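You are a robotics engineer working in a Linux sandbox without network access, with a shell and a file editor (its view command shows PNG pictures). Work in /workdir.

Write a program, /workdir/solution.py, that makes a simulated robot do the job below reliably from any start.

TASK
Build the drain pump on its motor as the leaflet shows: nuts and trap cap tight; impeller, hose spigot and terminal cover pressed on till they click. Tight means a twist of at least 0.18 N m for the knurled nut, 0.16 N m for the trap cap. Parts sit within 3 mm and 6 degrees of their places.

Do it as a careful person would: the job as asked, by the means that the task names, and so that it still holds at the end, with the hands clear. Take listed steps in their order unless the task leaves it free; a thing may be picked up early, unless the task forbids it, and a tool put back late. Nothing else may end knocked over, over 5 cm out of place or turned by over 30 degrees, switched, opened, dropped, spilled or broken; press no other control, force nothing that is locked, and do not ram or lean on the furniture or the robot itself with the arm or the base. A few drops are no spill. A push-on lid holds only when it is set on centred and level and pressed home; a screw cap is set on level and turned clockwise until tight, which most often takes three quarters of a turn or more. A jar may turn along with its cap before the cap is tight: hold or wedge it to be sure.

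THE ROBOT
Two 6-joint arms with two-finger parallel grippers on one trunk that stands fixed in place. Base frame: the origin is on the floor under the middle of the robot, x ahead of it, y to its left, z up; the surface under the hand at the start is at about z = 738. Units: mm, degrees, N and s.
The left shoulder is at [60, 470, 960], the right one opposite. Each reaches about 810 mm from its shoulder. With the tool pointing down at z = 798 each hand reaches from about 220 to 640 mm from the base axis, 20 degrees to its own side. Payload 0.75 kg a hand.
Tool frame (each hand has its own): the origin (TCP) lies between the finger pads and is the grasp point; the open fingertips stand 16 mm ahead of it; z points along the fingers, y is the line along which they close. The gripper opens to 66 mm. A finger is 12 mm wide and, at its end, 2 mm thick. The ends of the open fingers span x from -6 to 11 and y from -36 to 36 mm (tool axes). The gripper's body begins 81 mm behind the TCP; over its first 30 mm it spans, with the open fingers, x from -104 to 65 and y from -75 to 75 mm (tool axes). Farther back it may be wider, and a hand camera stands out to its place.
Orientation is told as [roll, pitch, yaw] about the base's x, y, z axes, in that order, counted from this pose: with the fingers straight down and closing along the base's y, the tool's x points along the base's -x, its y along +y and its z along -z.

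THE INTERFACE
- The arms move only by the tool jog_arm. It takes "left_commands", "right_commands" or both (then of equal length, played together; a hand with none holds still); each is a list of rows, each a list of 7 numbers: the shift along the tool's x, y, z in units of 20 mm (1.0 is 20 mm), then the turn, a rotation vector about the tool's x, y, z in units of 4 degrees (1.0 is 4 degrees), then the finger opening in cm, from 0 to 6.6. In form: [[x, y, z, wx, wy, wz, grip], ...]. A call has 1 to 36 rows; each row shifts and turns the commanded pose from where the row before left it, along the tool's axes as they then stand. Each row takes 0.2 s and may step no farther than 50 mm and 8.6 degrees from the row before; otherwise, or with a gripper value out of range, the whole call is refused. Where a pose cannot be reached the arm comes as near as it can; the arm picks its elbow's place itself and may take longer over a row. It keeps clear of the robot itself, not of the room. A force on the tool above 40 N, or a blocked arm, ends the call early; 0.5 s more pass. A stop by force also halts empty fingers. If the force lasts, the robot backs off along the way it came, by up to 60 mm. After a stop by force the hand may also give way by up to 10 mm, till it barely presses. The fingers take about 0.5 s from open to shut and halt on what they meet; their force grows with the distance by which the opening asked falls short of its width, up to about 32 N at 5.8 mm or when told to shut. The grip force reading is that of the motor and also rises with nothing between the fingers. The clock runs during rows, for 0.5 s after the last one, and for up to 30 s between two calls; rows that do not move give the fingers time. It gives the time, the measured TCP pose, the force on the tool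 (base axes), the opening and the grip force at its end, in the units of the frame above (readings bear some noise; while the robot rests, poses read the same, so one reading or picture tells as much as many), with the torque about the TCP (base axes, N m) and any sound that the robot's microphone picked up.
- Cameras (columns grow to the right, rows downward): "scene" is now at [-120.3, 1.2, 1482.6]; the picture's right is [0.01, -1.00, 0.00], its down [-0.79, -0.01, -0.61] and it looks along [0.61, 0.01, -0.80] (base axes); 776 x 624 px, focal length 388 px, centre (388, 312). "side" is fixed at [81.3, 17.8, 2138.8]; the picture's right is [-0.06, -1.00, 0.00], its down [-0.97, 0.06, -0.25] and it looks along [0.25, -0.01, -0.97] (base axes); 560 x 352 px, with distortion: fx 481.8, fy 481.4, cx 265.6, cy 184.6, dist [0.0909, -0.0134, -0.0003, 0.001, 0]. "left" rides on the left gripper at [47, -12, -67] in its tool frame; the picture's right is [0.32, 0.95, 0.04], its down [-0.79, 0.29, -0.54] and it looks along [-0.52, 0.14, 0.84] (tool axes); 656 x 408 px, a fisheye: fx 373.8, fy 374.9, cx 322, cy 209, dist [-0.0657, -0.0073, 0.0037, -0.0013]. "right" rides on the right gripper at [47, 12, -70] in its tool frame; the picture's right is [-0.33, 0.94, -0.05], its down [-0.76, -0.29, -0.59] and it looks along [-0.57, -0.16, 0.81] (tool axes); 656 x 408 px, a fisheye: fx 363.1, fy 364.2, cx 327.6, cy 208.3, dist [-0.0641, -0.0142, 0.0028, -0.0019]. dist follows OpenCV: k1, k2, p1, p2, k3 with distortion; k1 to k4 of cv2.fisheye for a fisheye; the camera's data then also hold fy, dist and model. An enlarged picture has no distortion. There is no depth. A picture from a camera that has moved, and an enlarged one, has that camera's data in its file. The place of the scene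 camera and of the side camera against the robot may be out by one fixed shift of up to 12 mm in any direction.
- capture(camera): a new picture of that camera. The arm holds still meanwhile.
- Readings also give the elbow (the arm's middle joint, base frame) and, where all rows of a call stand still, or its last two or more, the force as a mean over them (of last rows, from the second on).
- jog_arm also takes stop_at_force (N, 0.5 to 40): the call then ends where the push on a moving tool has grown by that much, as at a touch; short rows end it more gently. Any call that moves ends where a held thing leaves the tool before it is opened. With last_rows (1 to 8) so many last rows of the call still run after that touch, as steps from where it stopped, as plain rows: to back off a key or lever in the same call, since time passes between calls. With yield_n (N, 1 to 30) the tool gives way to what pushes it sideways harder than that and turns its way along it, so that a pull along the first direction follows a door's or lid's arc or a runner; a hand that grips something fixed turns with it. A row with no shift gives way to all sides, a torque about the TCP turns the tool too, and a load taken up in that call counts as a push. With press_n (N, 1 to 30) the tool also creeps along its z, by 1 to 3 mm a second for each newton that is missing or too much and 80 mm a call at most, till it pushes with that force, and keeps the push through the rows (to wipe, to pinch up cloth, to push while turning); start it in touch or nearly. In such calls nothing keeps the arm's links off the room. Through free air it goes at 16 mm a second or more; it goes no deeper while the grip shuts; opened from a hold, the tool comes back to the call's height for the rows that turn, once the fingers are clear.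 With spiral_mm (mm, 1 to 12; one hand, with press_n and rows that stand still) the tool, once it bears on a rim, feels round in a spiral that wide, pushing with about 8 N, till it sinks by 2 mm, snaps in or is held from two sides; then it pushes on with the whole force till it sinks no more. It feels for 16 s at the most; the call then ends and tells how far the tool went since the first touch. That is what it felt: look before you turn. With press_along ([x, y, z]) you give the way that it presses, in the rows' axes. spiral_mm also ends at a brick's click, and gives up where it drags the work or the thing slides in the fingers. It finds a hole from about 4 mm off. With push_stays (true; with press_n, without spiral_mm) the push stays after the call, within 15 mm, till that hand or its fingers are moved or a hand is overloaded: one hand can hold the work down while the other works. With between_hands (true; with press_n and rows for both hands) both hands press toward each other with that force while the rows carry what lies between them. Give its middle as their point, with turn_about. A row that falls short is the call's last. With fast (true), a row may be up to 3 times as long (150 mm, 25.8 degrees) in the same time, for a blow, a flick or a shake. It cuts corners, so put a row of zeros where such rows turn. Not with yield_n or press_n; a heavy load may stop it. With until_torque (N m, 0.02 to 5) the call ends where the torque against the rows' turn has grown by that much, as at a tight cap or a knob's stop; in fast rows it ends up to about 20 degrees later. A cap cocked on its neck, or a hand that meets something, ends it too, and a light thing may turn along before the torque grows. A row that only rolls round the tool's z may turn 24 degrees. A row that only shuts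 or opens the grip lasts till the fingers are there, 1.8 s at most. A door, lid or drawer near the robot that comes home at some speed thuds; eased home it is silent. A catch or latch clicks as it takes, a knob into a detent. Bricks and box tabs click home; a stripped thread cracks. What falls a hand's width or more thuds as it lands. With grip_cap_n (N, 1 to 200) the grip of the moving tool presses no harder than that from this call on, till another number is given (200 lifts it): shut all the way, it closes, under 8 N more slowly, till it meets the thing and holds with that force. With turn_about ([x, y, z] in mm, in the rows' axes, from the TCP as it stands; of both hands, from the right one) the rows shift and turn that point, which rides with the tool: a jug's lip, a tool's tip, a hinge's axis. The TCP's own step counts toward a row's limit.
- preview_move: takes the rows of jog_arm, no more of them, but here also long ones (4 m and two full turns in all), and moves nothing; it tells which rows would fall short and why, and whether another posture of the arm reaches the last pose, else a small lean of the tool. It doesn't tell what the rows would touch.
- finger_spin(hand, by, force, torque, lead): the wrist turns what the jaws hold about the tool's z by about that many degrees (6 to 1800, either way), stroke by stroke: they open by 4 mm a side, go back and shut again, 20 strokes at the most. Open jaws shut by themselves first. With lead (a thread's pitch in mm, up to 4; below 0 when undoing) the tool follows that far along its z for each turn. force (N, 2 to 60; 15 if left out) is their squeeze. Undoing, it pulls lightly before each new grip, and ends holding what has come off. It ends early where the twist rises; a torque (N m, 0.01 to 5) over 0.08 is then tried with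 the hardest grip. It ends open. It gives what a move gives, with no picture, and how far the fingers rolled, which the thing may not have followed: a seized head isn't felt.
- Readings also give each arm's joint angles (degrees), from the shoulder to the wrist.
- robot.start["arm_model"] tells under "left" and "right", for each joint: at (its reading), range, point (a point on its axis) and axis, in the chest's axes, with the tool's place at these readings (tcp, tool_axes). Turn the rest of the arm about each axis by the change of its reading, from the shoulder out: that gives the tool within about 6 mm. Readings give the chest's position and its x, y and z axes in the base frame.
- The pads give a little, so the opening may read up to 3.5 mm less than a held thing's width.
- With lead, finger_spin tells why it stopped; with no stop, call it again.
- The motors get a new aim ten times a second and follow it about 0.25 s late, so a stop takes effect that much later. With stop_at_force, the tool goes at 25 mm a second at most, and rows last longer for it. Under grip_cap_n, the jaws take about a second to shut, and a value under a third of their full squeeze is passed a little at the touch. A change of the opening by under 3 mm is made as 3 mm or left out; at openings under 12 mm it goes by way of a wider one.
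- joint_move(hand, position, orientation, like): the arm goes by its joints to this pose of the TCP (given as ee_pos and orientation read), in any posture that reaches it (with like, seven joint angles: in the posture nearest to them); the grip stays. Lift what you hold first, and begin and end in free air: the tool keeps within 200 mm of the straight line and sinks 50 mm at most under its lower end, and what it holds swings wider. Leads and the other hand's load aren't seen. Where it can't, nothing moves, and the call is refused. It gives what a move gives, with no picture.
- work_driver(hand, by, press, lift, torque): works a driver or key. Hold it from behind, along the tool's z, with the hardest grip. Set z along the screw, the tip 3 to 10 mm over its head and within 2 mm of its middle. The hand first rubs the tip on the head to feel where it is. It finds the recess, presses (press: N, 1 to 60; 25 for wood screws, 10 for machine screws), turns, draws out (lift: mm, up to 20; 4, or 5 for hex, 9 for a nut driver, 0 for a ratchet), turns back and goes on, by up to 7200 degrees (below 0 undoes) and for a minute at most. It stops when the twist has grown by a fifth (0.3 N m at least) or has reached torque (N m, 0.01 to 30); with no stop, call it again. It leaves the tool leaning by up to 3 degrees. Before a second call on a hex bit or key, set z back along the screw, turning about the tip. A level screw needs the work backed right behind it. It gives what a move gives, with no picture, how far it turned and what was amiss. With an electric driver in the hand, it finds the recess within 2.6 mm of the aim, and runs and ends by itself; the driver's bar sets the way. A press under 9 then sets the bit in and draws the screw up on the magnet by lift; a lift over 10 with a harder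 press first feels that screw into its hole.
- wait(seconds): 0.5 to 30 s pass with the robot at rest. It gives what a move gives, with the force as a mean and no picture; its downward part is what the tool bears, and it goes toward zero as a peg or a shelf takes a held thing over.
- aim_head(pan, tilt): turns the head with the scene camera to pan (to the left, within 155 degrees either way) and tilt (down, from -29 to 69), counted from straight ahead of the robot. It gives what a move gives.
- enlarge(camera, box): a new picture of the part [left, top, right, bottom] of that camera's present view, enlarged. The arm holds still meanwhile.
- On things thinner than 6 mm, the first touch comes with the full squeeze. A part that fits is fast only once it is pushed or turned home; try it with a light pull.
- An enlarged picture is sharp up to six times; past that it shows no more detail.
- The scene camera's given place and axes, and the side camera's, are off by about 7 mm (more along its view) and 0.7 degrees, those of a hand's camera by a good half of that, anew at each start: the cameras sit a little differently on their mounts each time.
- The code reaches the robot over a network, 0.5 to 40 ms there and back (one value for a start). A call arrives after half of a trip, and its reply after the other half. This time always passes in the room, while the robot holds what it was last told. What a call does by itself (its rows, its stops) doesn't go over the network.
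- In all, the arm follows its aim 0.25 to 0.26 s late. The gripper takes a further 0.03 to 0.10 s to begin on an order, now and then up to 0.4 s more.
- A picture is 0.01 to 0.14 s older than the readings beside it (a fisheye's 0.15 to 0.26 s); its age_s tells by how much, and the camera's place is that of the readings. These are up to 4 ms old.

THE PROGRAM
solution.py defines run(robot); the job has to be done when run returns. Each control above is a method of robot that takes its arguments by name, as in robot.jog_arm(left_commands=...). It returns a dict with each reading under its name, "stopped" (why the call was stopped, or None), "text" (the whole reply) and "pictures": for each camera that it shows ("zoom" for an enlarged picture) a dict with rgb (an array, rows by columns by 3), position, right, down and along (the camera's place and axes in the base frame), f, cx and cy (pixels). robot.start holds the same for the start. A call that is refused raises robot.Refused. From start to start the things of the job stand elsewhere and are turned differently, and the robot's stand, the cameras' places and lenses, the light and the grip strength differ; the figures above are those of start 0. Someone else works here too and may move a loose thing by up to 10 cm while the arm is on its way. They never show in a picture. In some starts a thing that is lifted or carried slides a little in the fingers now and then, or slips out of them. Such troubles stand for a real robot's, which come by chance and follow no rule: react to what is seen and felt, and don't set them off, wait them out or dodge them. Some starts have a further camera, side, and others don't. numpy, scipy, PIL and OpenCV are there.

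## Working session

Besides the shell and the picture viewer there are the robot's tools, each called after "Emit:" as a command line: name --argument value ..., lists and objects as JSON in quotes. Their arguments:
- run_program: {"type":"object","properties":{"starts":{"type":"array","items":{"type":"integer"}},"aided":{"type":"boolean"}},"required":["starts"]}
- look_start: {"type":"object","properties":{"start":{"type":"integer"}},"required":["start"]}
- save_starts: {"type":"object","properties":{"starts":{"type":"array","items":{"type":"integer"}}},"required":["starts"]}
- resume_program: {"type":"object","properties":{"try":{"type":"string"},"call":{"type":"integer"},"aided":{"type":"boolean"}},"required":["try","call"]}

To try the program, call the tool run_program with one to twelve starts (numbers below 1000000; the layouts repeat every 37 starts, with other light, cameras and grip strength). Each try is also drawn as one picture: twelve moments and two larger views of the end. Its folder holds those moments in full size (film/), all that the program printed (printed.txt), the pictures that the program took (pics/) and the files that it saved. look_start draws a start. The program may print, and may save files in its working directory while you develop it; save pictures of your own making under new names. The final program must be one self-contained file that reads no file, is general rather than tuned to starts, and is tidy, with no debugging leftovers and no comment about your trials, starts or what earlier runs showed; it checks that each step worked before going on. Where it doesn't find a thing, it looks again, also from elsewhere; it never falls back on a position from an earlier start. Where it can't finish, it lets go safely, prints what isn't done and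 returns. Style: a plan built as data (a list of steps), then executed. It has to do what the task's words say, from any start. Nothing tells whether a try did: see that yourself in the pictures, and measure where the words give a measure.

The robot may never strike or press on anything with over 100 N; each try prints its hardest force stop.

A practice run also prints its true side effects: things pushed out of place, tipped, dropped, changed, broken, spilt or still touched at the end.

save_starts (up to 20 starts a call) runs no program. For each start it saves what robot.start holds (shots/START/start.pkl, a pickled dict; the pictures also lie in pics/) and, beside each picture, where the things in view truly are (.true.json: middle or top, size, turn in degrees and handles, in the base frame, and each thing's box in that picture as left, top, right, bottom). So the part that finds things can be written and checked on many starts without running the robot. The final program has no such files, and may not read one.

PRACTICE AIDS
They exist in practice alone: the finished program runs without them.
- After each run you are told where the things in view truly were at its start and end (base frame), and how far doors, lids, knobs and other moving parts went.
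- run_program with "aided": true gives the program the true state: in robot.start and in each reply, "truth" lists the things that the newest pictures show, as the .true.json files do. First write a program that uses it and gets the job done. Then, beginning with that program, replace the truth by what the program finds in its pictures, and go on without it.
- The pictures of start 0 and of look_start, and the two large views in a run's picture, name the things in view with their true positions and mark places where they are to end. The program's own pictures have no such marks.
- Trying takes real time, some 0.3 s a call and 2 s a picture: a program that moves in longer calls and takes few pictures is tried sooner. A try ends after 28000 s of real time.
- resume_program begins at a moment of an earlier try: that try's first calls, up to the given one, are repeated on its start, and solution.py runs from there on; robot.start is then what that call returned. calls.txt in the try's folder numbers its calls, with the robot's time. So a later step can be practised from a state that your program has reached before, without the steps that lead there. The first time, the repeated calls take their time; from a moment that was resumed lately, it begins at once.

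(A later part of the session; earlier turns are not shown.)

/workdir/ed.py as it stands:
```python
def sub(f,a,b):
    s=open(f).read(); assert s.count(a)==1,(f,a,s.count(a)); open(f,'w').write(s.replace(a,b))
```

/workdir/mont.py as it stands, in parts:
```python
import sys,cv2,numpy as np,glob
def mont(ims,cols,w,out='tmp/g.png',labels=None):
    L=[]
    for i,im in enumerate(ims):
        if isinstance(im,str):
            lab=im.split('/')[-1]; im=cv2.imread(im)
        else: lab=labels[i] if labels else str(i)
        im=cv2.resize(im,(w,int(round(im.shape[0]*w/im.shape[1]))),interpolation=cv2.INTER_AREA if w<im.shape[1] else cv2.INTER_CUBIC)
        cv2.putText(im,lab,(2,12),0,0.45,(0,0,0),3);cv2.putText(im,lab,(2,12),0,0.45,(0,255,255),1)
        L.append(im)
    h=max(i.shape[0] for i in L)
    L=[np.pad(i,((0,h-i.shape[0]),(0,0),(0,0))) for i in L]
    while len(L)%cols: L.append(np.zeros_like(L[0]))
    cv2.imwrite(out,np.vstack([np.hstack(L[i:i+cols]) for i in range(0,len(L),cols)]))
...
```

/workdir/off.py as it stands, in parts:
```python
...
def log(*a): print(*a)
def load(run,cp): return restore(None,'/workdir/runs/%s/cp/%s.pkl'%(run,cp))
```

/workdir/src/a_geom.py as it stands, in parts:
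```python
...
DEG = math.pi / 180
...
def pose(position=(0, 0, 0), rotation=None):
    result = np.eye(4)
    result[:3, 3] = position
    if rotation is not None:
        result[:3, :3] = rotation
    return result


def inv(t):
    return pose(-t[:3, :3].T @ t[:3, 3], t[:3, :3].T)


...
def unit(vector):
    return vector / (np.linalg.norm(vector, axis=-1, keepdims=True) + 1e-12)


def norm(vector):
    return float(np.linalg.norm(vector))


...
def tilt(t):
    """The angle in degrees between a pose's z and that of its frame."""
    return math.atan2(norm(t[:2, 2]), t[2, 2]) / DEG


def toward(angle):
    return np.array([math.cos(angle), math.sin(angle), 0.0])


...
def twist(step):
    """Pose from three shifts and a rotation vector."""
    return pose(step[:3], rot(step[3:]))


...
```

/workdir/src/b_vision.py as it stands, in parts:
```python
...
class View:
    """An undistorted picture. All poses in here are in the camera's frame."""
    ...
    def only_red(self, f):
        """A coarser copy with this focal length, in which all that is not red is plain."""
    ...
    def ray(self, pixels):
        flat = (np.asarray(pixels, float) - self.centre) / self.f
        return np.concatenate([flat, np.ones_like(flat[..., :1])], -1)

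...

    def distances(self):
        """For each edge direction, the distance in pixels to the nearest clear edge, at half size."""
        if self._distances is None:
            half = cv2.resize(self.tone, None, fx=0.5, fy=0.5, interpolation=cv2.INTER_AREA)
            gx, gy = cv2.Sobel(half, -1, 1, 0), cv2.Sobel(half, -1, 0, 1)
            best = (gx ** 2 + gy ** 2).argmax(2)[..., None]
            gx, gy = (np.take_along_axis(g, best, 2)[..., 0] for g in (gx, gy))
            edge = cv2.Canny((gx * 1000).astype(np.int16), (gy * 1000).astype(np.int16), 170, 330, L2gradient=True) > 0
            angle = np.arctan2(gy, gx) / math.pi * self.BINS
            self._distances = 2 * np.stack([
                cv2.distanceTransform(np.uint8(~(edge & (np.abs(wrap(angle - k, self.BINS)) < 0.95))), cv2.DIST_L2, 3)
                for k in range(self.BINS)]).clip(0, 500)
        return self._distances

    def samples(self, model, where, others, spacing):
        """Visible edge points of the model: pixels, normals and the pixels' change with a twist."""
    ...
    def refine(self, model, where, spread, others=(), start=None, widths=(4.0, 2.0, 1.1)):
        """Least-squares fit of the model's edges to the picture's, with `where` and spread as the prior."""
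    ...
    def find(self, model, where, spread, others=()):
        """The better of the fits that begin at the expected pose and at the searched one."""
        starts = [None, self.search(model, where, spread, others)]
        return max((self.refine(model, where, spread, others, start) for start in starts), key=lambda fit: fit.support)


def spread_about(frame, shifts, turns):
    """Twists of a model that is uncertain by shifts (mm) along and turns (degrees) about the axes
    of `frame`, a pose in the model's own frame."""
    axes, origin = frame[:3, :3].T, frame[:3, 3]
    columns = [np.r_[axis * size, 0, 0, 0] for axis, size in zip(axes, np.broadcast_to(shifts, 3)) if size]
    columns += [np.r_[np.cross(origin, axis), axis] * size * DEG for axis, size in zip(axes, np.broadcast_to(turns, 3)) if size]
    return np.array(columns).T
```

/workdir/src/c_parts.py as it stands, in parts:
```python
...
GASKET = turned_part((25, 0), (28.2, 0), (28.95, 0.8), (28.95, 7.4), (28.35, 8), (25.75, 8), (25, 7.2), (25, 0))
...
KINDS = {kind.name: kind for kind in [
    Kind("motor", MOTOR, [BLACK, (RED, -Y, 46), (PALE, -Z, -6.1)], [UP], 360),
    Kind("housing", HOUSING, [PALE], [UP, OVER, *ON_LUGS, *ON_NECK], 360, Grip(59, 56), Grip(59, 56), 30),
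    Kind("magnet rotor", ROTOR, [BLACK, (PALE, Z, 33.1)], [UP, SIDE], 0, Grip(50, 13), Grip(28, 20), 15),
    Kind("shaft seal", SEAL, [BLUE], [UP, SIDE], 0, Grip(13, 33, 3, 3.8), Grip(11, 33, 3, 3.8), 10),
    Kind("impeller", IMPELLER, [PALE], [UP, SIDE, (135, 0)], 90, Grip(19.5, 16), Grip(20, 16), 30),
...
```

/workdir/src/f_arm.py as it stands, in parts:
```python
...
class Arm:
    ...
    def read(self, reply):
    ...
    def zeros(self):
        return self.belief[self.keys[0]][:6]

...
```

```bash
cd /workdir && cat src/h_plan.py; cat drops.sh; bash drops.sh runs/08[0367]* runs/094* 2>/dev/null | cut -c1-160 | head -50
```

```text
# ---------------------------------------------------------------- choosing holds and ways

Hold = namedtuple("Hold", "arm lean yaw grip")
Pull = namedtuple("Pull", "cost hold post stage goal swept in_the_way")
YAWS = range(0, 360, 15)
UPRIGHT_REACH, POST_GRIP = 562, Grip(69, 13.8)
PLATE = np.array(list(itertools.product(np.linspace(-75, 75, 11), np.linspace(-105, 80, 13), [0])))
LEANS = (0, 15, 28, 34, 40, 46, 52)
CARRY_LEANS = (*LEANS, 62, 75, 90, 105, 118, 128, 134, 140, 146, 160, 180, -40, -90, -140)


class Planner:
    def __init__(self, bench, arms):
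        self.bench, self.arms, self.tried = bench, arms, []

    def grasp(self, hold):
        """The tool's pose in the frame of the part that it holds."""
        grip, side, scale = hold.grip, hold.arm.sign, self.bench.scale
        axes = rot(-X * side * grip.cant * DEG) @ rot(-Y * hold.lean * DEG) @ FINGERS_DOWN
        pinch = pose((grip.out * scale, side * grip.aside * scale, (grip.height - 6) * scale + 6), axes)
        return upright((0, 0, 0), hold.yaw * DEG) @ pinch @ pose(-PINCH - grip.ahead * X)

    def width(self, kind, hold):
        return self.bench.scale * (36 if kind.model is COVER and 45 < hold.yaw % 180 < 135 else hold.grip.width)

    def effort(self, arm, tool, opening, obstacles):
        """How awkward this pose is for the arm; infinite where it is out of reach or blocked."""
        wrist = tool[:3, 3] - HAND_LENGTH * tool[:3, 2] - arm.shoulder
        span = max(norm(wrist), norm(wrist + 30 * Z))
        if tool[2, 2] > -0.5 or abs(tool[2, 1]) > 0.55 or not 150 < span < 594:
            return math.inf
        q = inverse(tool, arm.shoulder) - arm.zeros()
        if (q < JOINT_LOW + JOINT_MARGIN).any() or (q > JOINT_HIGH - JOINT_MARGIN).any() or q[4] < 15 * DEG or abs(q[3]) > 110 * DEG:
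            return math.inf
        room = min(hand_room(apply(inv(tool), obstacles), opening), apply(tool, HAND_CORNERS)[:, 2].min() - self.bench.top)
        if tool[0, 3] < 340 and room > 0:
            # The robot keeps its hands off its own stand by its readings, not by their true place.
            spare = hand_room(apply(inv(forward(q, arm.shoulder) @ inv(arm.pose(q)) @ tool), STAND), Arm.WIDE)
            room = min(room, max(spare - 8, 1.5 + spare / 12))
        if room < 1.5 or apply(tool, 14 * Z)[2] - abs(tool[2, 1]) * opening / 2 < self.bench.top + 1:
            return math.inf
        return 30 / room + max(0, span - 560) / 25 + (q[5] / 2) ** 4 + 3 * (1 + tool[2, 2]) + 6 * abs(tool[2, 1]) + 0.15 / q[4] ** 2

    def holds(self, kind, where, grip, leans, obstacles, yaws=None):
        """All ways of holding a part at this pose, with their efforts."""
        obstacles = obstacles[np.hypot(*(obstacles - where[:3, 3])[:, :2].T) < 260]
        yaws = yaws or (YAWS[::6] if kind.model is COVER else YAWS)
        options = {}
        arms = [arm for arm in self.arms if norm((where[:3, 3] - arm.shoulder)[:2]) < 790]
        leans = [lean for lean in leans if abs(abs(lean) - tilt(where)) < 60]
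        for arm, lean, yaw in itertools.product(arms, leans, yaws):
            hold = Hold(arm, lean, yaw, grip)
            tool = where @ self.grasp(hold)
            effort = self.effort(arm, tool, min(self.width(kind, hold) + 8, Arm.WIDE), obstacles)
            if effort < math.inf:
                # A grip that has been tried before at this place did not get the part away.
                options[hold] = effort + sum((0.4 + 1.3 * tool[:3, 1] @ old[:3, 1]) ** 2 for old in self.tried if norm((tool - old)[:3, 3]) < 20)
        return options

    @staticmethod
    def matches(first, second, period=0):
        """(effort, hold, hold) for the best way of going from each first hold to a second one."""
        def key(hold):
            return hold.arm, hold.lean, hold.yaw % period if period else 0, round(hold.grip.cant / 90), hold.grip.out

        best = {key(hold): hold for hold in sorted(second, key=second.get, reverse=True)}
        return [(effort + second[best[key(hold)]], hold, best[key(hold)]) for hold, effort in first.items() if key(hold) in best]

    def spots(self, thing, obstacles):
        """Free places on the table: the roomiest in each zone of the arms' reach, and many more."""
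        grid = self.bench.ground[(np.abs(self.bench.ground - (425, 0)) < (175, 500)).all(1)]
        room = cKDTree(obstacles[:, :2]).query(grid)[0] - max(thing.kind.model.radius, 22) * self.bench.scale
        for other in self.bench.things:
            if other is not thing:
                outline = cv2.convexHull(other.cloud()[:, :2].astype(np.float32))
                near = np.flatnonzero(np.hypot(*(grid - other.middle()[:2]).T) < other.kind.model.radius)
                room[[i for i in near if cv2.pointPolygonTest(outline, tuple(grid[i]), False) > 0]] = 0
        merit = np.minimum(room, 60) - 0.03 * np.hypot(*(grid - thing.middle()[:2]).T)
        far = [np.hypot(*(grid - arm.shoulder[:2]).T) for arm in self.arms]
        found = {}
        for (own, other), (near, reach) in itertools.product((far, far[::-1]), [(560, 560), (560, 650), (560, 700), (650, 650), (470, 2000)]):
            fits = np.flatnonzero((own < near) & (own > 330) & (other < reach) & (room > 14))
            if len(fits):
                found[fits[merit[fits].argmax()]] = True
        more = []
        for i in np.argsort(np.maximum(*far) - 4 * np.minimum(room, 35)):
            if room[i] > 8 and len(more) < 45 and np.hypot(*(grid[more] - grid[i]).T).min(initial=99) > 40:
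                more.append(i)
        return grid[list(found)], grid[more]

    def resting(self, thing, spot, axes):
        where = pose((*spot, 0), axes) @ pose(-Z * thing.kind.model.height / 2)
        return shifted(where, Z * (self.bench.top - thing.cloud(where)[:, 2].min()))

    def carry_holds(self, kind, where, obstacles):
        """All ways of holding a part at this pose to move it over the table."""
        holds = self.holds(kind, where, kind.waist, (*LEANS, -40) if kind.model is HOUSING else CARRY_LEANS, obstacles)
        if kind.model is HOUSING and tilt(where) > 20:
            # Overturned, the housing covers its collar, but its lugs stand out.
            for way in (1, -1):
                leans, yaws = [-way * lean for lean in CARRY_LEANS if lean > 60], [heading(way * np.array(stud)) / DEG for stud in STUDS]
                holds.update(self.holds(kind, where, Grip(42, 21.2, out=60 * way), leans, obstacles, yaws))
        if kind.model is COVER:
            askew = self.holds(kind, where, kind.waist, LEANS, obstacles, [*YAWS[1::6], *YAWS[5::6]])
            holds.update({hold: effort + 4.5 for hold, effort in askew.items()})
        if where[0, 3] < 215 and 20 < kind.waist.height < 30:
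            # Right by the stand, the fingers only have room below its edge.
            holds.update(self.holds(kind, where, kind.waist._replace(height=13), CARRY_LEANS, obstacles))
        if abs(tilt(where) - 90) < 10 and kind.model.height < 55 and not kind.model.lines:
            for cant in (-90, 90):
                ends = self.holds(kind, where, kind.waist._replace(height=kind.model.height / 2, width=kind.model.height, cant=cant), (0,), obstacles)
                holds.update({hold: effort + 6 for hold, effort in ends.items()})
        return holds

    def first_hop(self, thing, remaining, keep_out=None):
        """The first of the fewest moves over the table after which the part stands well.
        remaining(pose) is the effort left from such a pose. Gives the hold, and the pose and hold to set it down."""
        kind, obstacles = thing.kind, self.bench.obstacles(thing)
        picks, period = self.carry_holds(kind, thing.pose(), obstacles), kind.period
        best, more = self.spots(thing, obstacles if keep_out is None else np.vstack([obstacles, keep_out]))
        standing = [rot(Z * yaw * DEG) for yaw in range(0, period or 1, 30)]
        halfway = itertools.product(YAWS[::3], [OVER, *ON_LUGS]) if kind.model is HOUSING else itertools.product(YAWS[3::6], [SIDE])
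        halfway = [lying(yaw, *posture) for yaw, posture in halfway if tilt(thing.pose()) > 20]
        stops, efforts = [], []
        for spots, postures in ((best, standing), (more, standing), (best, halfway)) if picks else ():
            for spot, axes in itertools.product(spots, postures):
                where = self.resting(thing, spot, axes)
                stops.append((where, {hold: effort for hold, effort in self.carry_holds(kind, where, obstacles).items() if effort < 8}))
                efforts.append(remaining(where) if tilt(axes) < 20 or keep_out is not None else math.inf)
            for _ in range(3):
                onward = {}
                for (where, holds), rest in zip(stops, efforts):
                    for hold, effort in holds.items():
                        if effort + rest < onward.get(hold, (math.inf,))[0]:
                            onward[hold] = effort + rest, where
                totals = {hold: effort for hold, (effort, _) in onward.items()}
                efforts = [min([rest] + [8 + match[0] for match in self.matches(holds, totals, period)]) for (_, holds), rest in zip(stops, efforts)]
            ways = self.matches(picks, totals, period)
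            if ways:
                _, pick, place = min(ways, key=lambda way: way[0])
                return pick, onward[place][1], place
        raise Trouble(f"no way to move the {kind.name}")

    def overhang(self, where):
        """How far the base plate stands out over the table's edge, with the motor at this pose."""
        return cKDTree(self.bench.ground).query(apply(where, PLATE * self.bench.scale)[:, :2])[0].max() - 42

    def shortfall(self, where, sites):
        """How far the worst of these sites lies beyond an upright hand's reach, with the motor at this pose."""
        def distance(arm, site):
            out = (apply(where, np.array([*site, 0]) * self.bench.scale) - arm.shoulder)[:2]
            # The wrist cannot turn its camera straight outward, so the hand leans out over a cover on the far side.
            return norm(out) + spare * (site == AXIS) + 62 * (site == TERMINALS and unit(out) @ where[:2, 1] < -0.91)

        # As far as the table's edge allows, the axis keeps well inside, which leaves room to pass parts between the hands.
        spare = np.clip(24 - 4 * self.overhang(where), 0, 62)
        return max(min(distance(arm, site) for arm in self.arms) for site in set(sites)) - UPRIGHT_REACH

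    def pull(self, sites):
        """The best way to draw the motor by a post toward a shoulder until these sites are within reach."""
        bench, motor, pulls = self.bench, self.bench.motor, []
        loose = [thing for thing in bench.things if thing.loose]
        fixed = bench.obstacles(*[thing for thing in loose if thing.kind.waist])
        for arm, stud in itertools.product(self.arms, STUDS):
            post, poses = pose(np.array([*stud, 0]) * bench.scale), [motor.pose()]
            foot = (poses[0] @ post)[:3, 3]
            way = unit((arm.shoulder - foot) * (1, 1, 0))
            while len(poses) < 34 and self.shortfall(poses[-1], sites) > -8:
                balance = apply(poses[-1], -20 * Y)
                poses.append(shifted(turned(poses[-1], np.cross((poses[-1] @ post)[:3, 3] - balance, way) * 8e-4, balance), 10 * way))
            holds = self.holds(motor.kind, poses[0] @ post, POST_GRIP, LEANS, fixed[np.hypot(*(fixed - foot)[:, :2].T) > 8.5])
            efforts, stages = {}, {}
            for hold in (hold for hold in holds if hold.arm is arm and (foot - poses[0][:3, 3]) @ way > -47):
                # The post creeps out of fingers that close across the pull, so these draw it a short way only.
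                tool = poses[0] @ post @ self.grasp(hold)
                across = abs(np.cross(way, tool[:3, 1])[2])
                count = sum(norm(rotvec(inv(poses[0]) @ where)) < 28 * DEG for where in poses[:16 if across < 0.55 else 7])
                stages[hold] = [shifted(tool, 10 * i * way) for i in range(count)]
                swung = motor.cloud(poses[count - 1])[np.hypot(*(MOTOR.cloud[:, :2] - stud).T) > 8.5]
                efforts[hold] = holds[hold] + 15 * across ** 2 + self.effort(arm, stages[hold][-1], 22, np.vstack([swung, bench.obstacles(*bench.things)]))
            if min(efforts.values(), default=math.inf) < math.inf:
                hold, swept = min(efforts, key=efforts.get), np.vstack([apply(where, PLATE * bench.scale) for where in poses[::-2]])
                room = {thing: cKDTree(swept[:, :2]).query(thing.cloud()[:, :2])[0] for thing in loose}
                hands = [inv(tool) for tool in stages[hold][::-2]]
                ahead = [thing for thing in loose if (thing.middle() - motor.middle()) @ way > 0]
                in_the_way = [thing for thing in ahead if thing.kind.waist
                              and min(room[thing].min() - 18, *(hand_room(apply(hand, thing.cloud()), 40) - 10 for hand in hands)) < 0]
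                rubbing = sum(np.mean(room[thing] < 12) ** 0.5 for thing in ahead if not thing.kind.waist)
                cost = (10 * len(poses) + 4 * efforts[hold] + 1.5 * norm(rotvec(inv(poses[0]) @ poses[-1])) / DEG + 0.25 * max(0, self.overhang(poses[-1]) + 8) ** 2
                        + sum(20 + 1.2 * thing.kind.model.radius for thing in in_the_way) + 1500 * rubbing)
                pulls.append(Pull(cost, hold, post, poses[len(stages[hold]) - 1], poses[-1], swept, in_the_way))
        if not pulls:
            raise Trouble("the motor is out of reach")
        return min(pulls, key=lambda pull: pull.cost)

    def way(self, arm, target, load=None):
        """Joint readings up, across at a clear height and down to the target."""
        start, obstacles = arm.pose(), self.bench.obstacles(load)
        tree = cKDTree(obstacles)
        carried = apply(inv(start), load.cloud()[::3]) if load else np.array([PINCH])
        for height in self.bench.top + np.arange(70, 400, 30):
            up, over = arm.raised(start, height), arm.raised(target, height)
            rise, first, fall = arm.line(start, up), arm.line(over, over)[0], arm.line(over, target, 25.0)
            count = int(max(norm((over - up)[:3, 3]) / 36, np.abs(first - rise[-1]).max() / (7 * DEG))) + 1
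            across = [rise[-1] + (first - rise[-1]) * i / count for i in range(count + 1)]
            if all(hand_room(apply(inv(tool), obstacles), arm.WIDE) > 24 and tree.query(apply(tool, carried), distance_upper_bound=26)[0].min() > 26
                   and apply(tool, carried)[:, 2].min() > self.bench.top + 35 for tool in map(arm.pose, across)):
                break
        return rise + across + fall
for r in $@; do [ -f $r/log.txt ] && awk -v r=$r '/ take /{t=$0; sub(/.* take /,"",t); sub(/ \(.*/,"",t); c=$1} / width /{w=$2} /TROUBLE.*left the tool/{row=$0; sub(/.*in row /,"",row); sub(/ .*/,"",row); print r, t, "call+" $1-c, "row", row, "held", $2-w "s"}' $r/log.txt; done | cut -c6- | grep -v gasket | sort -k2,3
083_start23 housing left 0 285 call+11 row 7 held 3s
086_start22 housing left 0 210 call+8 row 7 held 2s
087_start58 housing left 50 150 call+11 row 5 held 4s
087_start62 housing left 0 45 call+9 row 11 held 5s
094_start99 impeller left 0 330 call+9 row 7 held 4s
080_start89 magnet rotor left 28 300 call+9 row 7 held 2s
086_start57 magnet rotor right 0 150 call+9 row 5 held 2s
094_start112 magnet rotor left 15 270 call+9 row 7 held 3s
```

```bash
cd /workdir && cat src/a_geom.py; grep -n "GASKET\|gasket" src/c_parts.py; cat exp31.py; sed -n 1,200p devtail.py
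```

```text
import contextlib
import functools
import itertools
import math
from collections import namedtuple

import cv2
import numpy as np
from scipy.spatial import cKDTree
from scipy.spatial.transform import Rotation

cv2.setNumThreads(1)
DEG = math.pi / 180
X, Y, Z = np.eye(3)


# ---------------------------------------------------------------- poses (4 x 4, mm)

def rot(vector):
    return cv2.Rodrigues(np.asarray(vector, float))[0]


def rotvec(matrix):
    return Rotation.from_matrix(matrix[:3, :3]).as_rotvec()


def pose(position=(0, 0, 0), rotation=None):
    result = np.eye(4)
    result[:3, 3] = position
    if rotation is not None:
        result[:3, :3] = rotation
    return result


def inv(t):
    return pose(-t[:3, :3].T @ t[:3, 3], t[:3, :3].T)


def apply(t, points):
    return np.asarray(points, float) @ t[:3, :3].T + t[:3, 3]


def unit(vector):
    return vector / (np.linalg.norm(vector, axis=-1, keepdims=True) + 1e-12)


def norm(vector):
    return float(np.linalg.norm(vector))


def wrap(angle, period=2 * math.pi):
    return (angle + period / 2) % period - period / 2


def heading(vector):
    return math.atan2(vector[1], vector[0])


def tilt(t):
    """The angle in degrees between a pose's z and that of its frame."""
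    return math.atan2(norm(t[:2, 2]), t[2, 2]) / DEG


def toward(angle):
    return np.array([math.cos(angle), math.sin(angle), 0.0])


def shifted(t, shift):
    return pose(t[:3, 3] + shift, t[:3, :3])


def turned(t, vector, about):
    """The pose after a turn (rotation vector, base axes) about a point."""
    r = rot(vector)
    return pose(about + r @ (t[:3, 3] - about), r @ t[:3, :3])


def twist(step):
    """Pose from three shifts and a rotation vector."""
    return pose(step[:3], rot(step[3:]))


def untwist(t):
    return np.r_[t[:3, 3], rotvec(t)]


def upright(position, yaw=0.0):
    return pose(position, rot(Z * yaw))


def turn_between(a, b):
    """Rotation vector of the least turn that takes direction a to direction b."""
    axis = np.cross(a, b)
    return unit(axis) * math.atan2(norm(axis), a @ b)
45:GASKET = turned_part((25, 0), (28.2, 0), (28.95, 0.8), (28.95, 7.4), (28.35, 8), (25.75, 8), (25, 7.2), (25, 0))
46:RUBBER = (GASKET, SEAL)
75:    Kind("gasket ring", GASKET, [RED], [UP], 0, Grip(7, 4, 3, 1.8, 14, 27), Grip(7, 4, 3, 1.8, 0, 27)),
def lay(job,thing,posture):
    P=job.planner; K=thing.kind; ob=job.bench.obstacles(thing)
    stops=lambda p: [(w,P.carry_holds(K,w,ob)) for spot in P.spots(thing,ob)[0] for yaw in YAWS[::2] for w in [P.resting(thing,spot,lying(yaw,*p))]]
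    ways=lambda picks,S: [(m[0],m[1],w,m[2]) for w,h in S for m in P.matches(picks,h,360)]
    S=stops(posture)
    for i in range(2):
        picks=P.carry_holds(K,thing.pose(),ob); W=ways(picks,S); last=bool(W)
        if not W: W=ways(picks,[(w,h) for w,h in stops((round(tilt(thing.pose())),math.atan2(thing.pose()[2,1],-thing.pose()[2,0])/DEG)) if ways(h,S)])
        best=min(W,key=lambda w:w[0])[1:]
        P.first_hop=lambda *a: best
        try: job.hop(thing,None)
        finally: del P.first_hop
        if last: return
def experiment(robot):
    job=restore(robot,'/workdir/runs/087_start%s/cp/4.pkl'%os.getcwd().split('start')[-1]); b=job.bench; K=KINDS['housing']
    H=lambda: [t for t in b.things if t.kind is K][0]
    for chain in CHAINS:
        for p in chain:
            log('housing LAY',p); job.attempt(lambda: lay(job,H(),p))
        b.things.remove(H()); b.fallen.append(K)
        job.stand_down(); job.survey(); log('TRUE housing',[(t['centre'],t['tilt']) for t in get_truth(job) if t['name']=='housing']); checkpoint(job,'h%d'%CHAINS.index(chain))
        job.attempt(lambda: tilt(H().pose())<20 or [job.hop(H(),lambda w:0) for i in range(4) if tilt(H().pose())>20])
    job.attempt(job.fit,PLAN[4]); job.stand_down()
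import pickle,time,io,os,sys,types,traceback
np.set_printoptions(precision=2,suppress=True,linewidth=200)
DEV=types.SimpleNamespace(n=0,t=0,pic=0,file=None,truth=None,job=None,heads=set())
def log(*a):
    if DEV.file is None: DEV.file=open('log.txt','w')
    print('%d %.0f'%(DEV.n,DEV.t),*[round(float(x),2) if isinstance(x,(float,np.floating)) else x for x in a],file=DEV.file,flush=True)
def show(view,thing,fit,others,seen,before):
    if not hasattr(view,'im'):
        DEV.pic+=1; view.no=DEV.pic; view.im=(255*(view.rgb[:,:,::-1]/255.)**.65).astype(np.uint8).copy()
        cv2.drawContours(view.im,cv2.findContours(1-view.free,cv2.RETR_LIST,cv2.CHAIN_APPROX_SIMPLE)[0],-1,(160,80,0),1)
    for p in view.samples(DEV.shape,fit.pose,others,9)[0]: cv2.circle(view.im,(int(p[0]*16),int(p[1]*16)),14,(0,255,0) if seen else (0,0,255),-1,cv2.LINE_AA,4)
    os.makedirs('v',exist_ok=True); cv2.imwrite('v/%03d.jpg'%view.no,view.im)
    log('  see',view.no,thing.kind.name,'ok' if seen else 'NO',fit.support,fit.count,(untwist(inv(before)@fit.pose)*[1,1,1,57.3,57.3,57.3]).round(1),'range',100*(norm(apply(fit.pose,Z*thing.kind.model.height/2))/norm(apply(before,Z*thing.kind.model.height/2))-1),type(thing.parent).__name__,round(norm(before[:3,3])))
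class Spy:
    def __init__(s,r): s.r=r; s.start=r.start; s.Refused=r.Refused
    def __getattr__(s,k):
        def f(**kw):
            o=getattr(s.r,k)(**kw); DEV.n+=1; DEV.t=o.get('t',DEV.t); DEV.truth=o.get('truth') or DEV.truth
            odd={k:v for k,v in o.items() if v and not k.startswith(('left','right','chest','head')) and k not in('t','text','pictures','truth')}
            if odd: log('   !',k,odd)
            head=o.get('text','').split('t: ')[0].strip() if k in('jog_arm','joint_move') else ''
            if head and head not in DEV.heads: DEV.heads.add(head); log('   !!',head[:300])
            return o
        return f
SHARED={**{('kind',k):v for k,v in KINDS.items()},**{('model',k):v.model for k,v in KINDS.items()}}
def checkpoint(job,name):
    class P(pickle.Pickler):
        def persistent_id(s,o):
            if isinstance(o,Spy): return 'robot'
            if isinstance(o,type) and globals().get(o.__name__) is o: return ('class',o.__name__)
            if isinstance(o,(Kind,Model)): return next(k for k,v in SHARED.items() if v is o)
    os.makedirs('cp',exist_ok=True)
    with open('cp/%s.pkl'%name,'wb') as f: P(f).dump((DEV.n,DEV.pic,job))
    log('CHECKPOINT',name,'call',DEV.n)
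def restore(robot,path):
    class U(pickle.Unpickler):
        def persistent_load(s,k): return robot if k=='robot' else globals()[k[1]] if k[0]=='class' else SHARED[k]
    DEV.n,DEV.pic,job=U(open(path,'rb')).load()
    job.twists=getattr(job,'twists',{})
    for a in job.arms: a.clicked=getattr(a,'clicked',False)
    for t in job.bench.things: t.step=t.step and PLAN[PLAN.index(t.step)]
    return job
NAMES={'pump motor':'motor','pump housing':'housing'}
def get_truth(job):
    T=job.robot.capture(camera='scene').get('truth') or []
    for t in T: t['name']=NAMES.get(t['name'],t['name'])
    return T
def truth_report(job,step):
    T=DEV.truth or []
    m=[t for t in T if t['name'].endswith('motor')]
    if not m: return
    m=m[0]; s=m['size'][1]/185; M=upright([*m['centre'][:2],m['foot_top_z'][0]],m['yaw']*DEG)@pose([0,12.5*s,0])
    for t in T:
        c=apply(inv(M),t['centre'])/s-(*step.site,step.seat+KINDS[step.part].model.height/2)-np.array([5.8,12.8,0])*(step.part=='housing')
        if NAMES.get(t['name'],t['name'])==step.part and norm(c[:2])<50: log('  TRUTH',step.part,c.round(1),'tilt',t.get('tilt'),'yaw',t.get('yaw'),'motor',m['centre'][:2],m['yaw'])
def truth_moves(job):
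    if not DEV.truth: return
    for t in get_truth(job):
        e=[th.middle()-t['centre'] for th in job.bench.things if th.kind.name==t['name'] and th.parent]
        if t['name'] in KINDS and min(map(norm,e),default=99)>(22 if t['name'] in('motor','housing') else 10): log('  MOVED',t['name'],t['centre'],'tilt',t.get('tilt'),'by',min(map(norm,e),default=None))
def spied(f):
    return lambda robot: f(Spy(robot))
def resumed(path,first,last=13):
    def g(robot):
        job=restore(Spy(robot),path.replace('startK','start'+os.getcwd().split('start')[-1]))
        if first=='p': job.attempt(job.arrange)
        for i in range(0 if first=='p' else first,last):
            checkpoint(job,i); job.attempt(job.fit,PLAN[i])
        checkpoint(job,last); job.stand_down()
    return g
def guarded(f):
    def g(robot):
        try: f(robot)
        except Exception as e: log(traceback.format_exc(limit=-4)); print('EXC',repr(e)[:150])
    return g
def dump(view,thing,where,spread,others,search):
    if getattr(view,'dumped',0) or view.size[0]>1500: return
    view.dumped=1; os.makedirs('gd',exist_ok=True)
    names={id(k.model):n for n,k in KINDS.items()}
    pickle.dump(dict(png=cv2.imencode('.png',view.rgb)[1],f=view.f,centre=view.centre,told=view.told,free=cv2.imencode('.png',view.free)[1],where=where,spread=spread,others=[(names[id(m)],t) for m,t in others],parent=type(thing.parent).__name__),open('gd/%04d.pkl'%DEV.n,'wb'))
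```

```bash
cd /workdir && cat src/f_arm.py
```

```text
# ---------------------------------------------------------------- one arm

class Trouble(Exception):
    """A move or a check did not come out as it should."""


class Slip(Trouble):
    """A held thing has left the fingers."""


class Arm:
    """Drives one hand to true poses, allowing for the arm's errors and its joints' friction."""
    # joint zeros, joint gains, sag, link lengths, shoulder shift, shoulder tilt
    ERRORS = np.r_[np.array([1.5, 1.5, 1.5, 3, 2, 2]) * DEG, [0.007] * 6, [0.6 * DEG] * 2, 1.5, 1.5, 1.5, [3.0] * 3, [0.4 * DEG] * 2]
    SLACK = np.r_[[0.35] * 3, [0.08 * DEG] * 3]
    STIFFNESS = np.array([43.0, 125, 160, 12, 42, 9]) * 1000    # N mm per radian
    FRICTION = np.array([0.13, 1.25, 0.52, 0.12, 0.28, 0.2]) * DEG
    SAG = np.array([0, -1.5, -0.45, 0, 0, 0]) * DEG
    WIDE = 66.0

    def __init__(self, robot, belief, side):
        self.robot, self.belief, self.side = robot, belief, side
        self.sign = 1 if side == "left" else -1
        self.shoulder = np.add(robot.start["chest position"], robot.start["arm_model"][side]["point"][1])
        self.parking = pose((280, 500 * self.sign, 1070), FINGERS_DOWN)
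        self.keys = [(side, "errors"), (side, "slack"), (side, "mount")]
        for key, deviation in zip(self.keys, (self.ERRORS, self.SLACK, np.r_[[3.5] * 3, [0.3 * DEG] * 3])):
            belief.reset(key, 0, deviation)
        self.q, self.opening, self.holding, self.clicked, self.trim = None, self.WIDE, 0.0, False, np.zeros((2, 6))
        self.read(robot.start)
        self.aimed(self.q + self.band(self.q).mean(0))
        self.lens = robot.start["pictures"][side]
        self.bracket = inv(forward(self.q, self.shoulder)) @ View(self.lens).told

    def read(self, reply):
        side = self.side
        axes = Rotation.from_euler("xyz", reply[side + "_orientation"], degrees=True).as_matrix() @ FINGERS_DOWN
        q = inverse(pose(reply[side + "_ee_pos"], axes), self.shoulder)
        joints = np.delete(reply[side + "_joint angles"], 2) * DEG * [-self.sign, 1, 1, -self.sign, 1, -self.sign]
        q = joints if q is None or np.abs(q - joints).max() > 0.5 * DEG else q
        if self.q is not None:
            self.belief.fade(self.keys[1], math.exp(-0.05 - norm(q - self.q) / (25 * DEG)), self.SLACK)
        self.q, self.reply, self.width = q, reply, reply[side + "_width"]
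        self.clicked |= "snap" in (reply.get("heard") or "")

    def aimed(self, q, adrift=True):
        """Notes the joint angles that the robot aims at; while it is adrift they are a guess."""
        self.aim, self.sent, self.adrift = q, forward(q, self.shoulder), adrift

    def pose(self, q=None):
        """The true pose of the tool at these joint readings."""
        q = self.q if q is None else q
        zeros, gains, sag, longer, shift, tilt = np.split(self.belief[self.keys[0]], [6, 12, 14, 17, 20])
        true = q + zeros + gains * (q - (0, 0.5, 1.2, 0, 1.5, 0))
        true[1:3] += sag * (self.load(q)[1:3] - 1)
        result = turned(forward(true, self.shoulder + shift, longer), (*tilt, 0), self.shoulder)
        return result @ twist(self.belief[self.keys[1]])

    def zeros(self):
        return self.belief[self.keys[0]][:6]

    def mount(self):
        return self.bracket @ twist(self.belief[self.keys[2]])

    def camera(self):
        return self.pose() @ self.mount()

    def joints_for(self, target, give=0.0):
        """The joint readings that put the tool truly at this pose, or None. A joint may end at its limit, `give` short."""
        aim = shifted(target, -self.belief[self.keys[0]][17:20])
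        for _ in range(4):
            q = inverse(aim, self.shoulder)
            if q is None:
                return None
            q = q - self.zeros()
            miss = target @ inv(self.pose(q))
            aim = miss @ aim
            if norm(apply(miss, target[:3, 3]) - target[:3, 3]) < 0.02:
                break
        return q.clip(JOINT_LOW, JOINT_HIGH) if (q > JOINT_LOW - give).all() and (q < JOINT_HIGH + give).all() else None

    def raised(self, tool, height):
        """This pose at no less than that height, drawn in if it would be out of reach."""
        tool = shifted(tool, Z * max(0.0, height - tool[2, 3]))
        wrist = tool[:3, 3] - HAND_LENGTH * tool[:3, 2] - self.shoulder
        return shifted(tool, -toward(heading(wrist)) * max(0.0, norm(wrist[:2]) - math.sqrt(max(596 ** 2 - wrist[2] ** 2, 0))))

    @staticmethod
    def load(q):
        """Weight borne by each joint, as a share of that with the arm well out."""
        forearm = math.sin(q[1] + q[2])
        return np.array([1, 0.75 * math.sin(q[1] + 0.2) + 0.46 * forearm, forearm, 1, 1, 1])

    def band(self, q):
        """How far the command leads each joint when it turns down and when it turns up."""
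        load = self.load(q)
        return self.trim + self.SAG * load + np.outer((-1, 1), self.FRICTION * (0.42 + 0.58 * load))

    def strain(self, q, force):
        """The joints' deflection under a force at the fingertips."""
        wrench = np.r_[force, np.cross(16 * self.pose(q)[:3, 2], force)]
        return jacobian(q + self.zeros(), self.shoulder).T @ wrench / self.STIFFNESS

    def call(self, rows, **options):
        rows = [[*map(float, row / np.repeat([20, 4], 3)), self.opening / 10] for row in rows]
        self.read(self.robot.jog_arm(**{self.side + "_commands": rows}, **options))
        if self.reply["stopped"]:
            self.aimed(self.q)
            raise (Slip if "left the tool" in self.reply["stopped"] else Trouble)(f"the {self.side} arm was {self.reply['stopped']}")

    def home(self):
        """Goes to the parking place by its joints, after which the commanded pose is known exactly."""
        self.read(self.robot.joint_move(hand=self.side, position=self.parking[:3, 3].tolist(), orientation=[0, 0, 0]))
        self.aimed(inverse(self.parking, self.shoulder), adrift=False)

    def torque(self):
        """The torque that resists a clockwise roll."""
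        return -float(self.reply[self.side + "_torque"] @ forward(self.q, self.shoulder)[:3, 2])

    def grip(self, opening, squeeze=200):
        self.opening = float(np.clip(opening, 0, self.WIDE))
        self.call(np.zeros((2, 6)), grip_cap_n=squeeze)

    def command(self, aims):
        """Sends joint commands as rows. The robot takes rows to 0.1 mm and 0.01 degrees, so each
        row makes up for the rounding of the one before."""
        rows, aims = [], list(aims)
        while aims:
            way, step = aims[0] - self.aim, untwist(inv(self.sent) @ forward(aims[0], self.shoulder))
            count = max(norm(step[:3]) / 46, norm(step[3:]) / (8.2 * DEG), np.abs(way).max() / (12 * DEG))
            if not way[:5].any():
                step[:5], count = 0, abs(way[5]) / (23 * DEG)
            if count > 1:
                aims[:1] = [self.aim + way * share for share in np.linspace(0, 1, int(count) + 2)[1:]]
                continue
            rows.append(np.r_[step[:3].round(1), (step[3:] / DEG).round(2)])
            self.aim, self.sent = aims.pop(0), self.sent @ twist(rows[-1] * np.repeat([1, DEG], 3))
            if len(rows) == 36 or not aims:
                self.call(rows)
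                rows = []

    def roll(self, by):
        """Turns the last joint alone by so many degrees."""
        self.command([self.aim + (0, 0, 0, 0, 0, by * DEG)])

    def shake(self, by=16):
        """Rolls to and fro, which sheds rubber that is barely held or clings to a finger."""
        self.command([self.aim + (0, 0, 0, 0, 0, way * by * DEG) for way in (1, -1, 1, -1, 1, -1, 0)])

    def follow(self, path, push=None):
        """Leads the joints along a path of readings; push (N) builds up along it."""
        aims, at, lead = [], self.q, np.clip(self.aim - self.q, *self.band(self.q))
        for i, q in enumerate(path):
            low, high = self.band(q)
            moving = np.abs(q - at) > 0.05 * DEG
            lead = np.where(moving, np.where(q > at, high, low), lead)
            at = np.where(moving, q, at)
            aims.append(q + lead)
            if push is not None:
                strain = self.strain(q, np.broadcast_to(push, (len(path), 3))[i])
                aims[-1] = q + strain + np.where(moving, lead, np.clip(lead + 2 * strain, low, high))
        self.command(aims)

    def line(self, start, target, step=40.0):
        """Joint readings along the straight way between two true poses."""
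        shift, turn = target[:3, 3] - start[:3, 3], rotvec(target[:3, :3] @ start[:3, :3].T)
        count = int(max(norm(shift) / step, norm(turn) / (7 * DEG))) + 1
        path = [self.joints_for(pose(start[:3, 3] + share * shift, rot(share * turn) @ start[:3, :3]), 20 * DEG)
                for share in np.arange(1, count + 1) / count]
        if any(q is None for q in path):
            raise Trouble("the way is out of reach")
        return path

    def move(self, target, step=15.0, push=None):
        self.follow(self.line(self.pose(), target, step), push)

    def lift(self, by, step=10.0):
        tool = self.pose()
        self.move(self.raised(shifted(tool, leeway(tool) * (tool[2, 3] < 800)), tool[2, 3] + by), step)

    def press(self, force):
        self.follow([self.q] * 2, -force * Z)

    def relax(self):
        """Takes the push out of the joints without moving them."""
        slack = self.q + self.band(self.q).mean(0)
        self.command([(self.aim + slack) / 2, slack])

    def settle(self, target, within, point=PINCH):
        """Backs off upward and comes in again until a point of the tool rests over its place.
        The joints stick and slip, so every approach ends a little differently."""
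        back = np.array([-0.35, -0.7, -0.9, 1.0, 1.6, -1.2]) * DEG
        q = self.line(target, target)[0]
        for attempt in range(9):
            miss = apply(self.pose(), point) - apply(target, point)
            if norm(miss * (1, 1, 0.35)) < within * (1 + 0.12 * attempt) and norm(rotvec(inv(target) @ self.pose())) < 1.2 * within * DEG:
                break
            self.follow([q + back * share for share in (1, 1, 0.6, 0.3, 0.1, 0)])
            gap = np.clip(q - self.q, -DEG, DEG)
            self.trim[(back < 0) * 1, range(6)] += gap * np.where(np.abs(gap) > 0.3 * np.abs(back), 0.6, 0.3)
            self.trim = np.clip(self.trim, -0.7 * DEG, 0.7 * DEG)
        log("  settle", attempt, miss, self.trim[(back < 0) * 1, range(6)] / DEG)  # dev

    def look(self, point, half_angle):
        """An enlarged picture round a point, with the fingers masked out."""
        self.read(self.robot.wait(seconds=0.5))
        x, y, z = apply(inv(self.camera()), point)
        bent = math.atan2(math.hypot(x, y), z) / max(math.hypot(x, y), 1e-6) * self.lens["f"]
        rows, columns = self.lens["rgb"].shape[:2]
        half = half_angle * DEG * self.lens["f"]
        u, v = np.clip(self.lens["cx"] + bent * x, half, columns - half), np.clip(self.lens["cy"] + bent * y, 20, rows - 20)
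        box = [int(u - half), int(v - 20), int(u + half), int(v + 20)]
        view = View(self.robot.enlarge(camera=self.side, box=box)["pictures"]["zoom"])
        outlines = [[(8.8, -0.5, 16.6), (-1.9, -0.5, 16.6), (8.8, 3.2, 16.6), (-28, 7, -56), (18.6, 25, -34), (10, 7, -50), (0, 30, -50)],
                    [(19, 8, -34), (19.5, 28, -34), (21, 30, -39), (21, 30, -46), (20, 8, -44), (0, 8, -56), (0, 44, -56)]]
        for side, outline in itertools.product((-1, 1), outlines):
            corners = apply(inv(self.mount()), [(x, side * (self.width / 2 + y), z) for x, y, z in outline])
            cv2.fillConvexPoly(view.free, cv2.convexHull(view.project(corners).clip(-9000, 9000).astype(np.int32)), 0)
        return view
```

```bash
cd /workdir && cp -r src tmp/src_094 && python - <<'E'
from ed import sub
sub('src/b_vision.py','''    def distances(self):
''','''    def red_circle(self, radius, frame, low, high, seed):
        """The pose of the circle that accounts best for the red in the picture, within a box of this frame."""
        random, eye = np.random.default_rng(seed), inv(frame)
        pixels = np.argwhere(np.log(self.rgb + 8.0) @ (1, -1.3, 0.3) > 0.62)[:, ::-1]
        rays = unit(self.ray(random.permutation(pixels)[:60])) @ eye[:3, :3].T
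        circle = radius * np.array([toward(angle * DEG) for angle in range(0, 360, 10)])
        crowd = random.uniform((*low, -1.3, -1.3), (*high, 1.3, 1.3), (1500, 5))
        for width in (16, 11, 8, 6, 4, 4, 3, 3):
            axes = Rotation.from_rotvec(np.c_[crowd[:, 3:], np.zeros(len(crowd))]).as_matrix()
            points = crowd[:, None, :3] - eye[:3, 3] + circle @ axes.transpose(0, 2, 1)
            squares = ((points ** 2).sum(2, keepdims=True) - (points @ rays.T) ** 2).min(1)
            best = crowd[np.argsort(-(1 / (1 + squares / width ** 2)).sum(1))[:12]]
            crowd = np.vstack([best, np.repeat(best, 50, 0) + random.normal(size=(600, 5)) * width * (0.3, 0.3, 0.5, 0.02, 0.02)])
        return twist(np.r_[best[0], 0])

    def distances(self):
''')
E
cat > t35.py <<'E'
exec(open('off.py').read())
import pickle,time
ims=[]
for n in sys.argv[2:]:
    d=pickle.load(open(f'runs/{sys.argv[1]}/gd/{n}.pkl','rb'))
    T=d['told']; v=View(dict(rgb=cv2.imdecode(d['png'],1),f=d['f'],cx=d['centre'][0]+.5,cy=d['centre'][1]+.5,right=T[:3,0],down=T[:3,1],along=T[:3,2],position=T[:3,3])); v.free=cv2.imdecode(d['free'],0)
    others=[(KINDS[k].model,t) for k,t in d['others']]; M=dict(d['others'])['motor']
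    im=v.rgb[...,::-1].copy(); res=[]
    t0=time.time()
    for seed in range(5):
        g=v.red_circle(27,M,(-90,-90,10),(90,90,110),seed)@pose(-4*Z); w=M@g
        vv=v.only_red(3*norm(w[:3,3])) if v.f>4*norm(w[:3,3]) else v
        r=vv.find(GASKET,w,1.3*spread_about(pose(),3,6),others); r=vv.refine(GASKET,r.pose,spread_about(pose(4*Z),2,1.5),others,widths=(2,1.1))
        print(n,g[:3,3].round(),round(tilt(g)),'->',(inv(M)@r.pose)[:3,3].round(),round(tilt(inv(M)@r.pose)),round(r.support,2),r.count, vv is v); res.append(r)
    print(time.time()-t0)
    r=max(res,key=lambda r:r.support)
    for p in v.samples(GASKET,r.pose,others,9)[0]: cv2.circle(im,tuple(p.astype(int)),2,(0,255,0),-1)
    ims.append(cv2.resize(im,(400,400)))
cv2.imwrite('tmp/g.png',np.hstack(ims))
E
python t35.py 094_start100 0410 0414 0518 0522
```

```text
0410 [-45. -45. 129.] 52 -> [-35. -51. 129.] 41 0.41 154 False
0410 [-53. -40. 145.] 60 -> [-59. -44. 146.] 60 0.46 86 False
0410 [-53. -42. 146.] 109 -> [-54. -43. 143.] 100 0.36 125 False
0410 [-39. -40. 133.] 65 -> [-34. -47. 128.] 51 0.26 205 False
0410 [-51. -45. 141.] 89 -> [-48. -45. 139.] 89 0.33 291 False
0.6713657379150391
0414 [ 21. -84. 131.] 86 -> [ 18. -85. 129.] 88 0.14 355 False
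0414 [ 20. -80. 137.] 57 -> [ 18. -84. 137.] 73 0.07 167 False
0414 [ 19. -84. 143.] 59 -> [ 24. -79. 141.] 63 0.15 293 False
0414 [ 21. -88. 142.] 85 -> [ 19. -82. 136.] 76 0.29 285 False
0414 [ 21. -88. 140.] 84 -> [ 21. -84. 131.] 84 0.09 309 False
0.6151022911071777
0518 [-47. -51. 139.] 38 -> [-50. -50. 143.] 30 0.39 184 False
0518 [-51. -40. 141.] 63 -> [-50. -46. 143.] 62 0.4 166 False
0518 [-50. -43. 141.] 91 -> [-49. -45. 140.] 99 0.45 130 False
0518 [-43. -34. 131.] 79 -> [-44. -42. 133.] 71 0.34 195 False
0518 [-49. -46. 138.] 86 -> [-49. -46. 140.] 88 0.34 313 False
0.5752806663513184
0522 [ 22. -88. 148.] 63 -> [ 23. -88. 149.] 62 0.1 290 False
0522 [ 20. -81. 139.] 58 -> [ 23. -80. 138.] 56 0.12 344 False
0522 [ 21. -75. 129.] 47 -> [ 21. -85. 132.] 33 0.25 304 False
0522 [ 12. -84. 142.] 60 -> [  8. -85. 138.] 67 0.07 141 False
0522 [ 19. -82. 146.] 97 -> [ 20. -82. 144.] 98 0.05 245 False
0.5897426605224609
```

View /workdir/tmp/g.png

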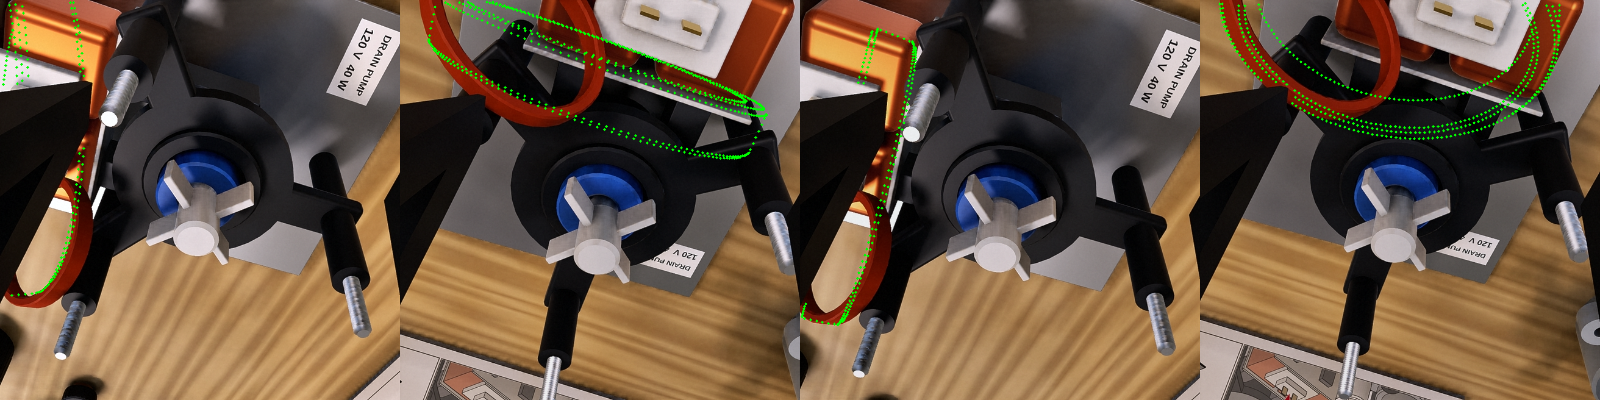

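```bash
cd /workdir && python - <<'E'
from ed import sub
sub('src/b_vision.py','''        pixels = np.argwhere(np.log(self.rgb + 8.0) @ (1, -1.3, 0.3) > 0.62)[:, ::-1]
''','''        redness = cv2.blur(np.log(self.rgb + 8.0) @ (1, -1.3, 0.3), (7, 7))
        pixels = np.argwhere(redness > np.percentile(redness, 98))[:, ::-1]
''')
sub('src/b_vision.py','''            squares = ((points ** 2).sum(2, keepdims=True) - (points @ rays.T) ** 2).min(1)
''','''            squares = (1 - (unit(points) @ rays.T).max(1) ** 2) * 150 ** 2
''')
sub('src/b_vision.py','''(0.3, 0.3, 0.5, 0.02, 0.02)])
''','''(0.3, 0.3, 0.5, 0.02, 0.02)]).clip(low, high)
''')
sub('src/b_vision.py','''        crowd = random.uniform((*low, -1.3, -1.3), (*high, 1.3, 1.3), (1500, 5))
''','''        low, high = (*low, -1.4, -1.4), (*high, 1.4, 1.4)
        crowd = random.uniform(low, high, (3000, 5))
''')
E
python t35.py 094_start100 0410 0414 0518 0522
```

```text
0410 [ -4. -52. 105.] 81 -> [  8. -57.  95.] 75 0.44 204 False
0410 [ -6. -51. 107.] 83 -> [  8. -56.  95.] 76 0.42 205 False
0410 [ 46. -58.  64.] 77 -> [ 47. -59.  62.] 74 0.45 238 True
0410 [ 14. -58.  89.] 78 -> [ 19. -56.  85.] 76 0.41 243 False
0410 [ 15. -54.  86.] 106 -> [  9. -50.  93.] 104 0.56 212 False
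0.6539163589477539
0414 [ 43. -56.  66.] 61 -> [ 44. -54.  68.] 66 0.74 312 False
0414 [ 44. -48.  49.] 15 -> [ 42. -50.  52.] 12 0.43 310 False
0414 [ 42. -57.  67.] 26 -> [ 42. -56.  64.] 27 0.49 272 False
0414 [ 42. -56.  63.] 20 -> [ 42. -59.  70.] 19 0.54 301 False
0414 [ 43. -50.  62.] 71 -> [ 44. -55.  68.] 66 0.73 324 False
0.6082544326782227
0518 [ -9. -52. 110.] 85 -> [ -7. -53. 105.] 83 0.36 243 False
0518 [ -2. -46. 107.] 80 -> [-11. -50. 108.] 88 0.35 321 False
0518 [  8. -54.  96.] 84 -> [ 16. -57.  87.] 76 0.39 243 False
0518 [-10. -51. 110.] 84 -> [-12. -53. 109.] 83 0.42 233 False
0518 [ 45. -58.  65.] 74 -> [ 47. -59.  61.] 73 0.45 258 True
0.5581655502319336
0522 [ 43. -57.  69.] 29 -> [ 42. -59.  70.] 18 0.53 286 False
0522 [ 45. -52.  60.] 67 -> [ 44. -54.  67.] 66 0.71 319 False
0522 [ 44. -42.  38.] 57 -> [ 44. -51.  62.] 68 0.6 341 False
0522 [ 42. -50.  51.] 19 -> [ 42. -55.  62.] 15 0.47 318 False
0522 [ 45. -38.  41.] 74 -> [ 47. -44.  55.] 76 0.5 294 False
0.5735669136047363
```

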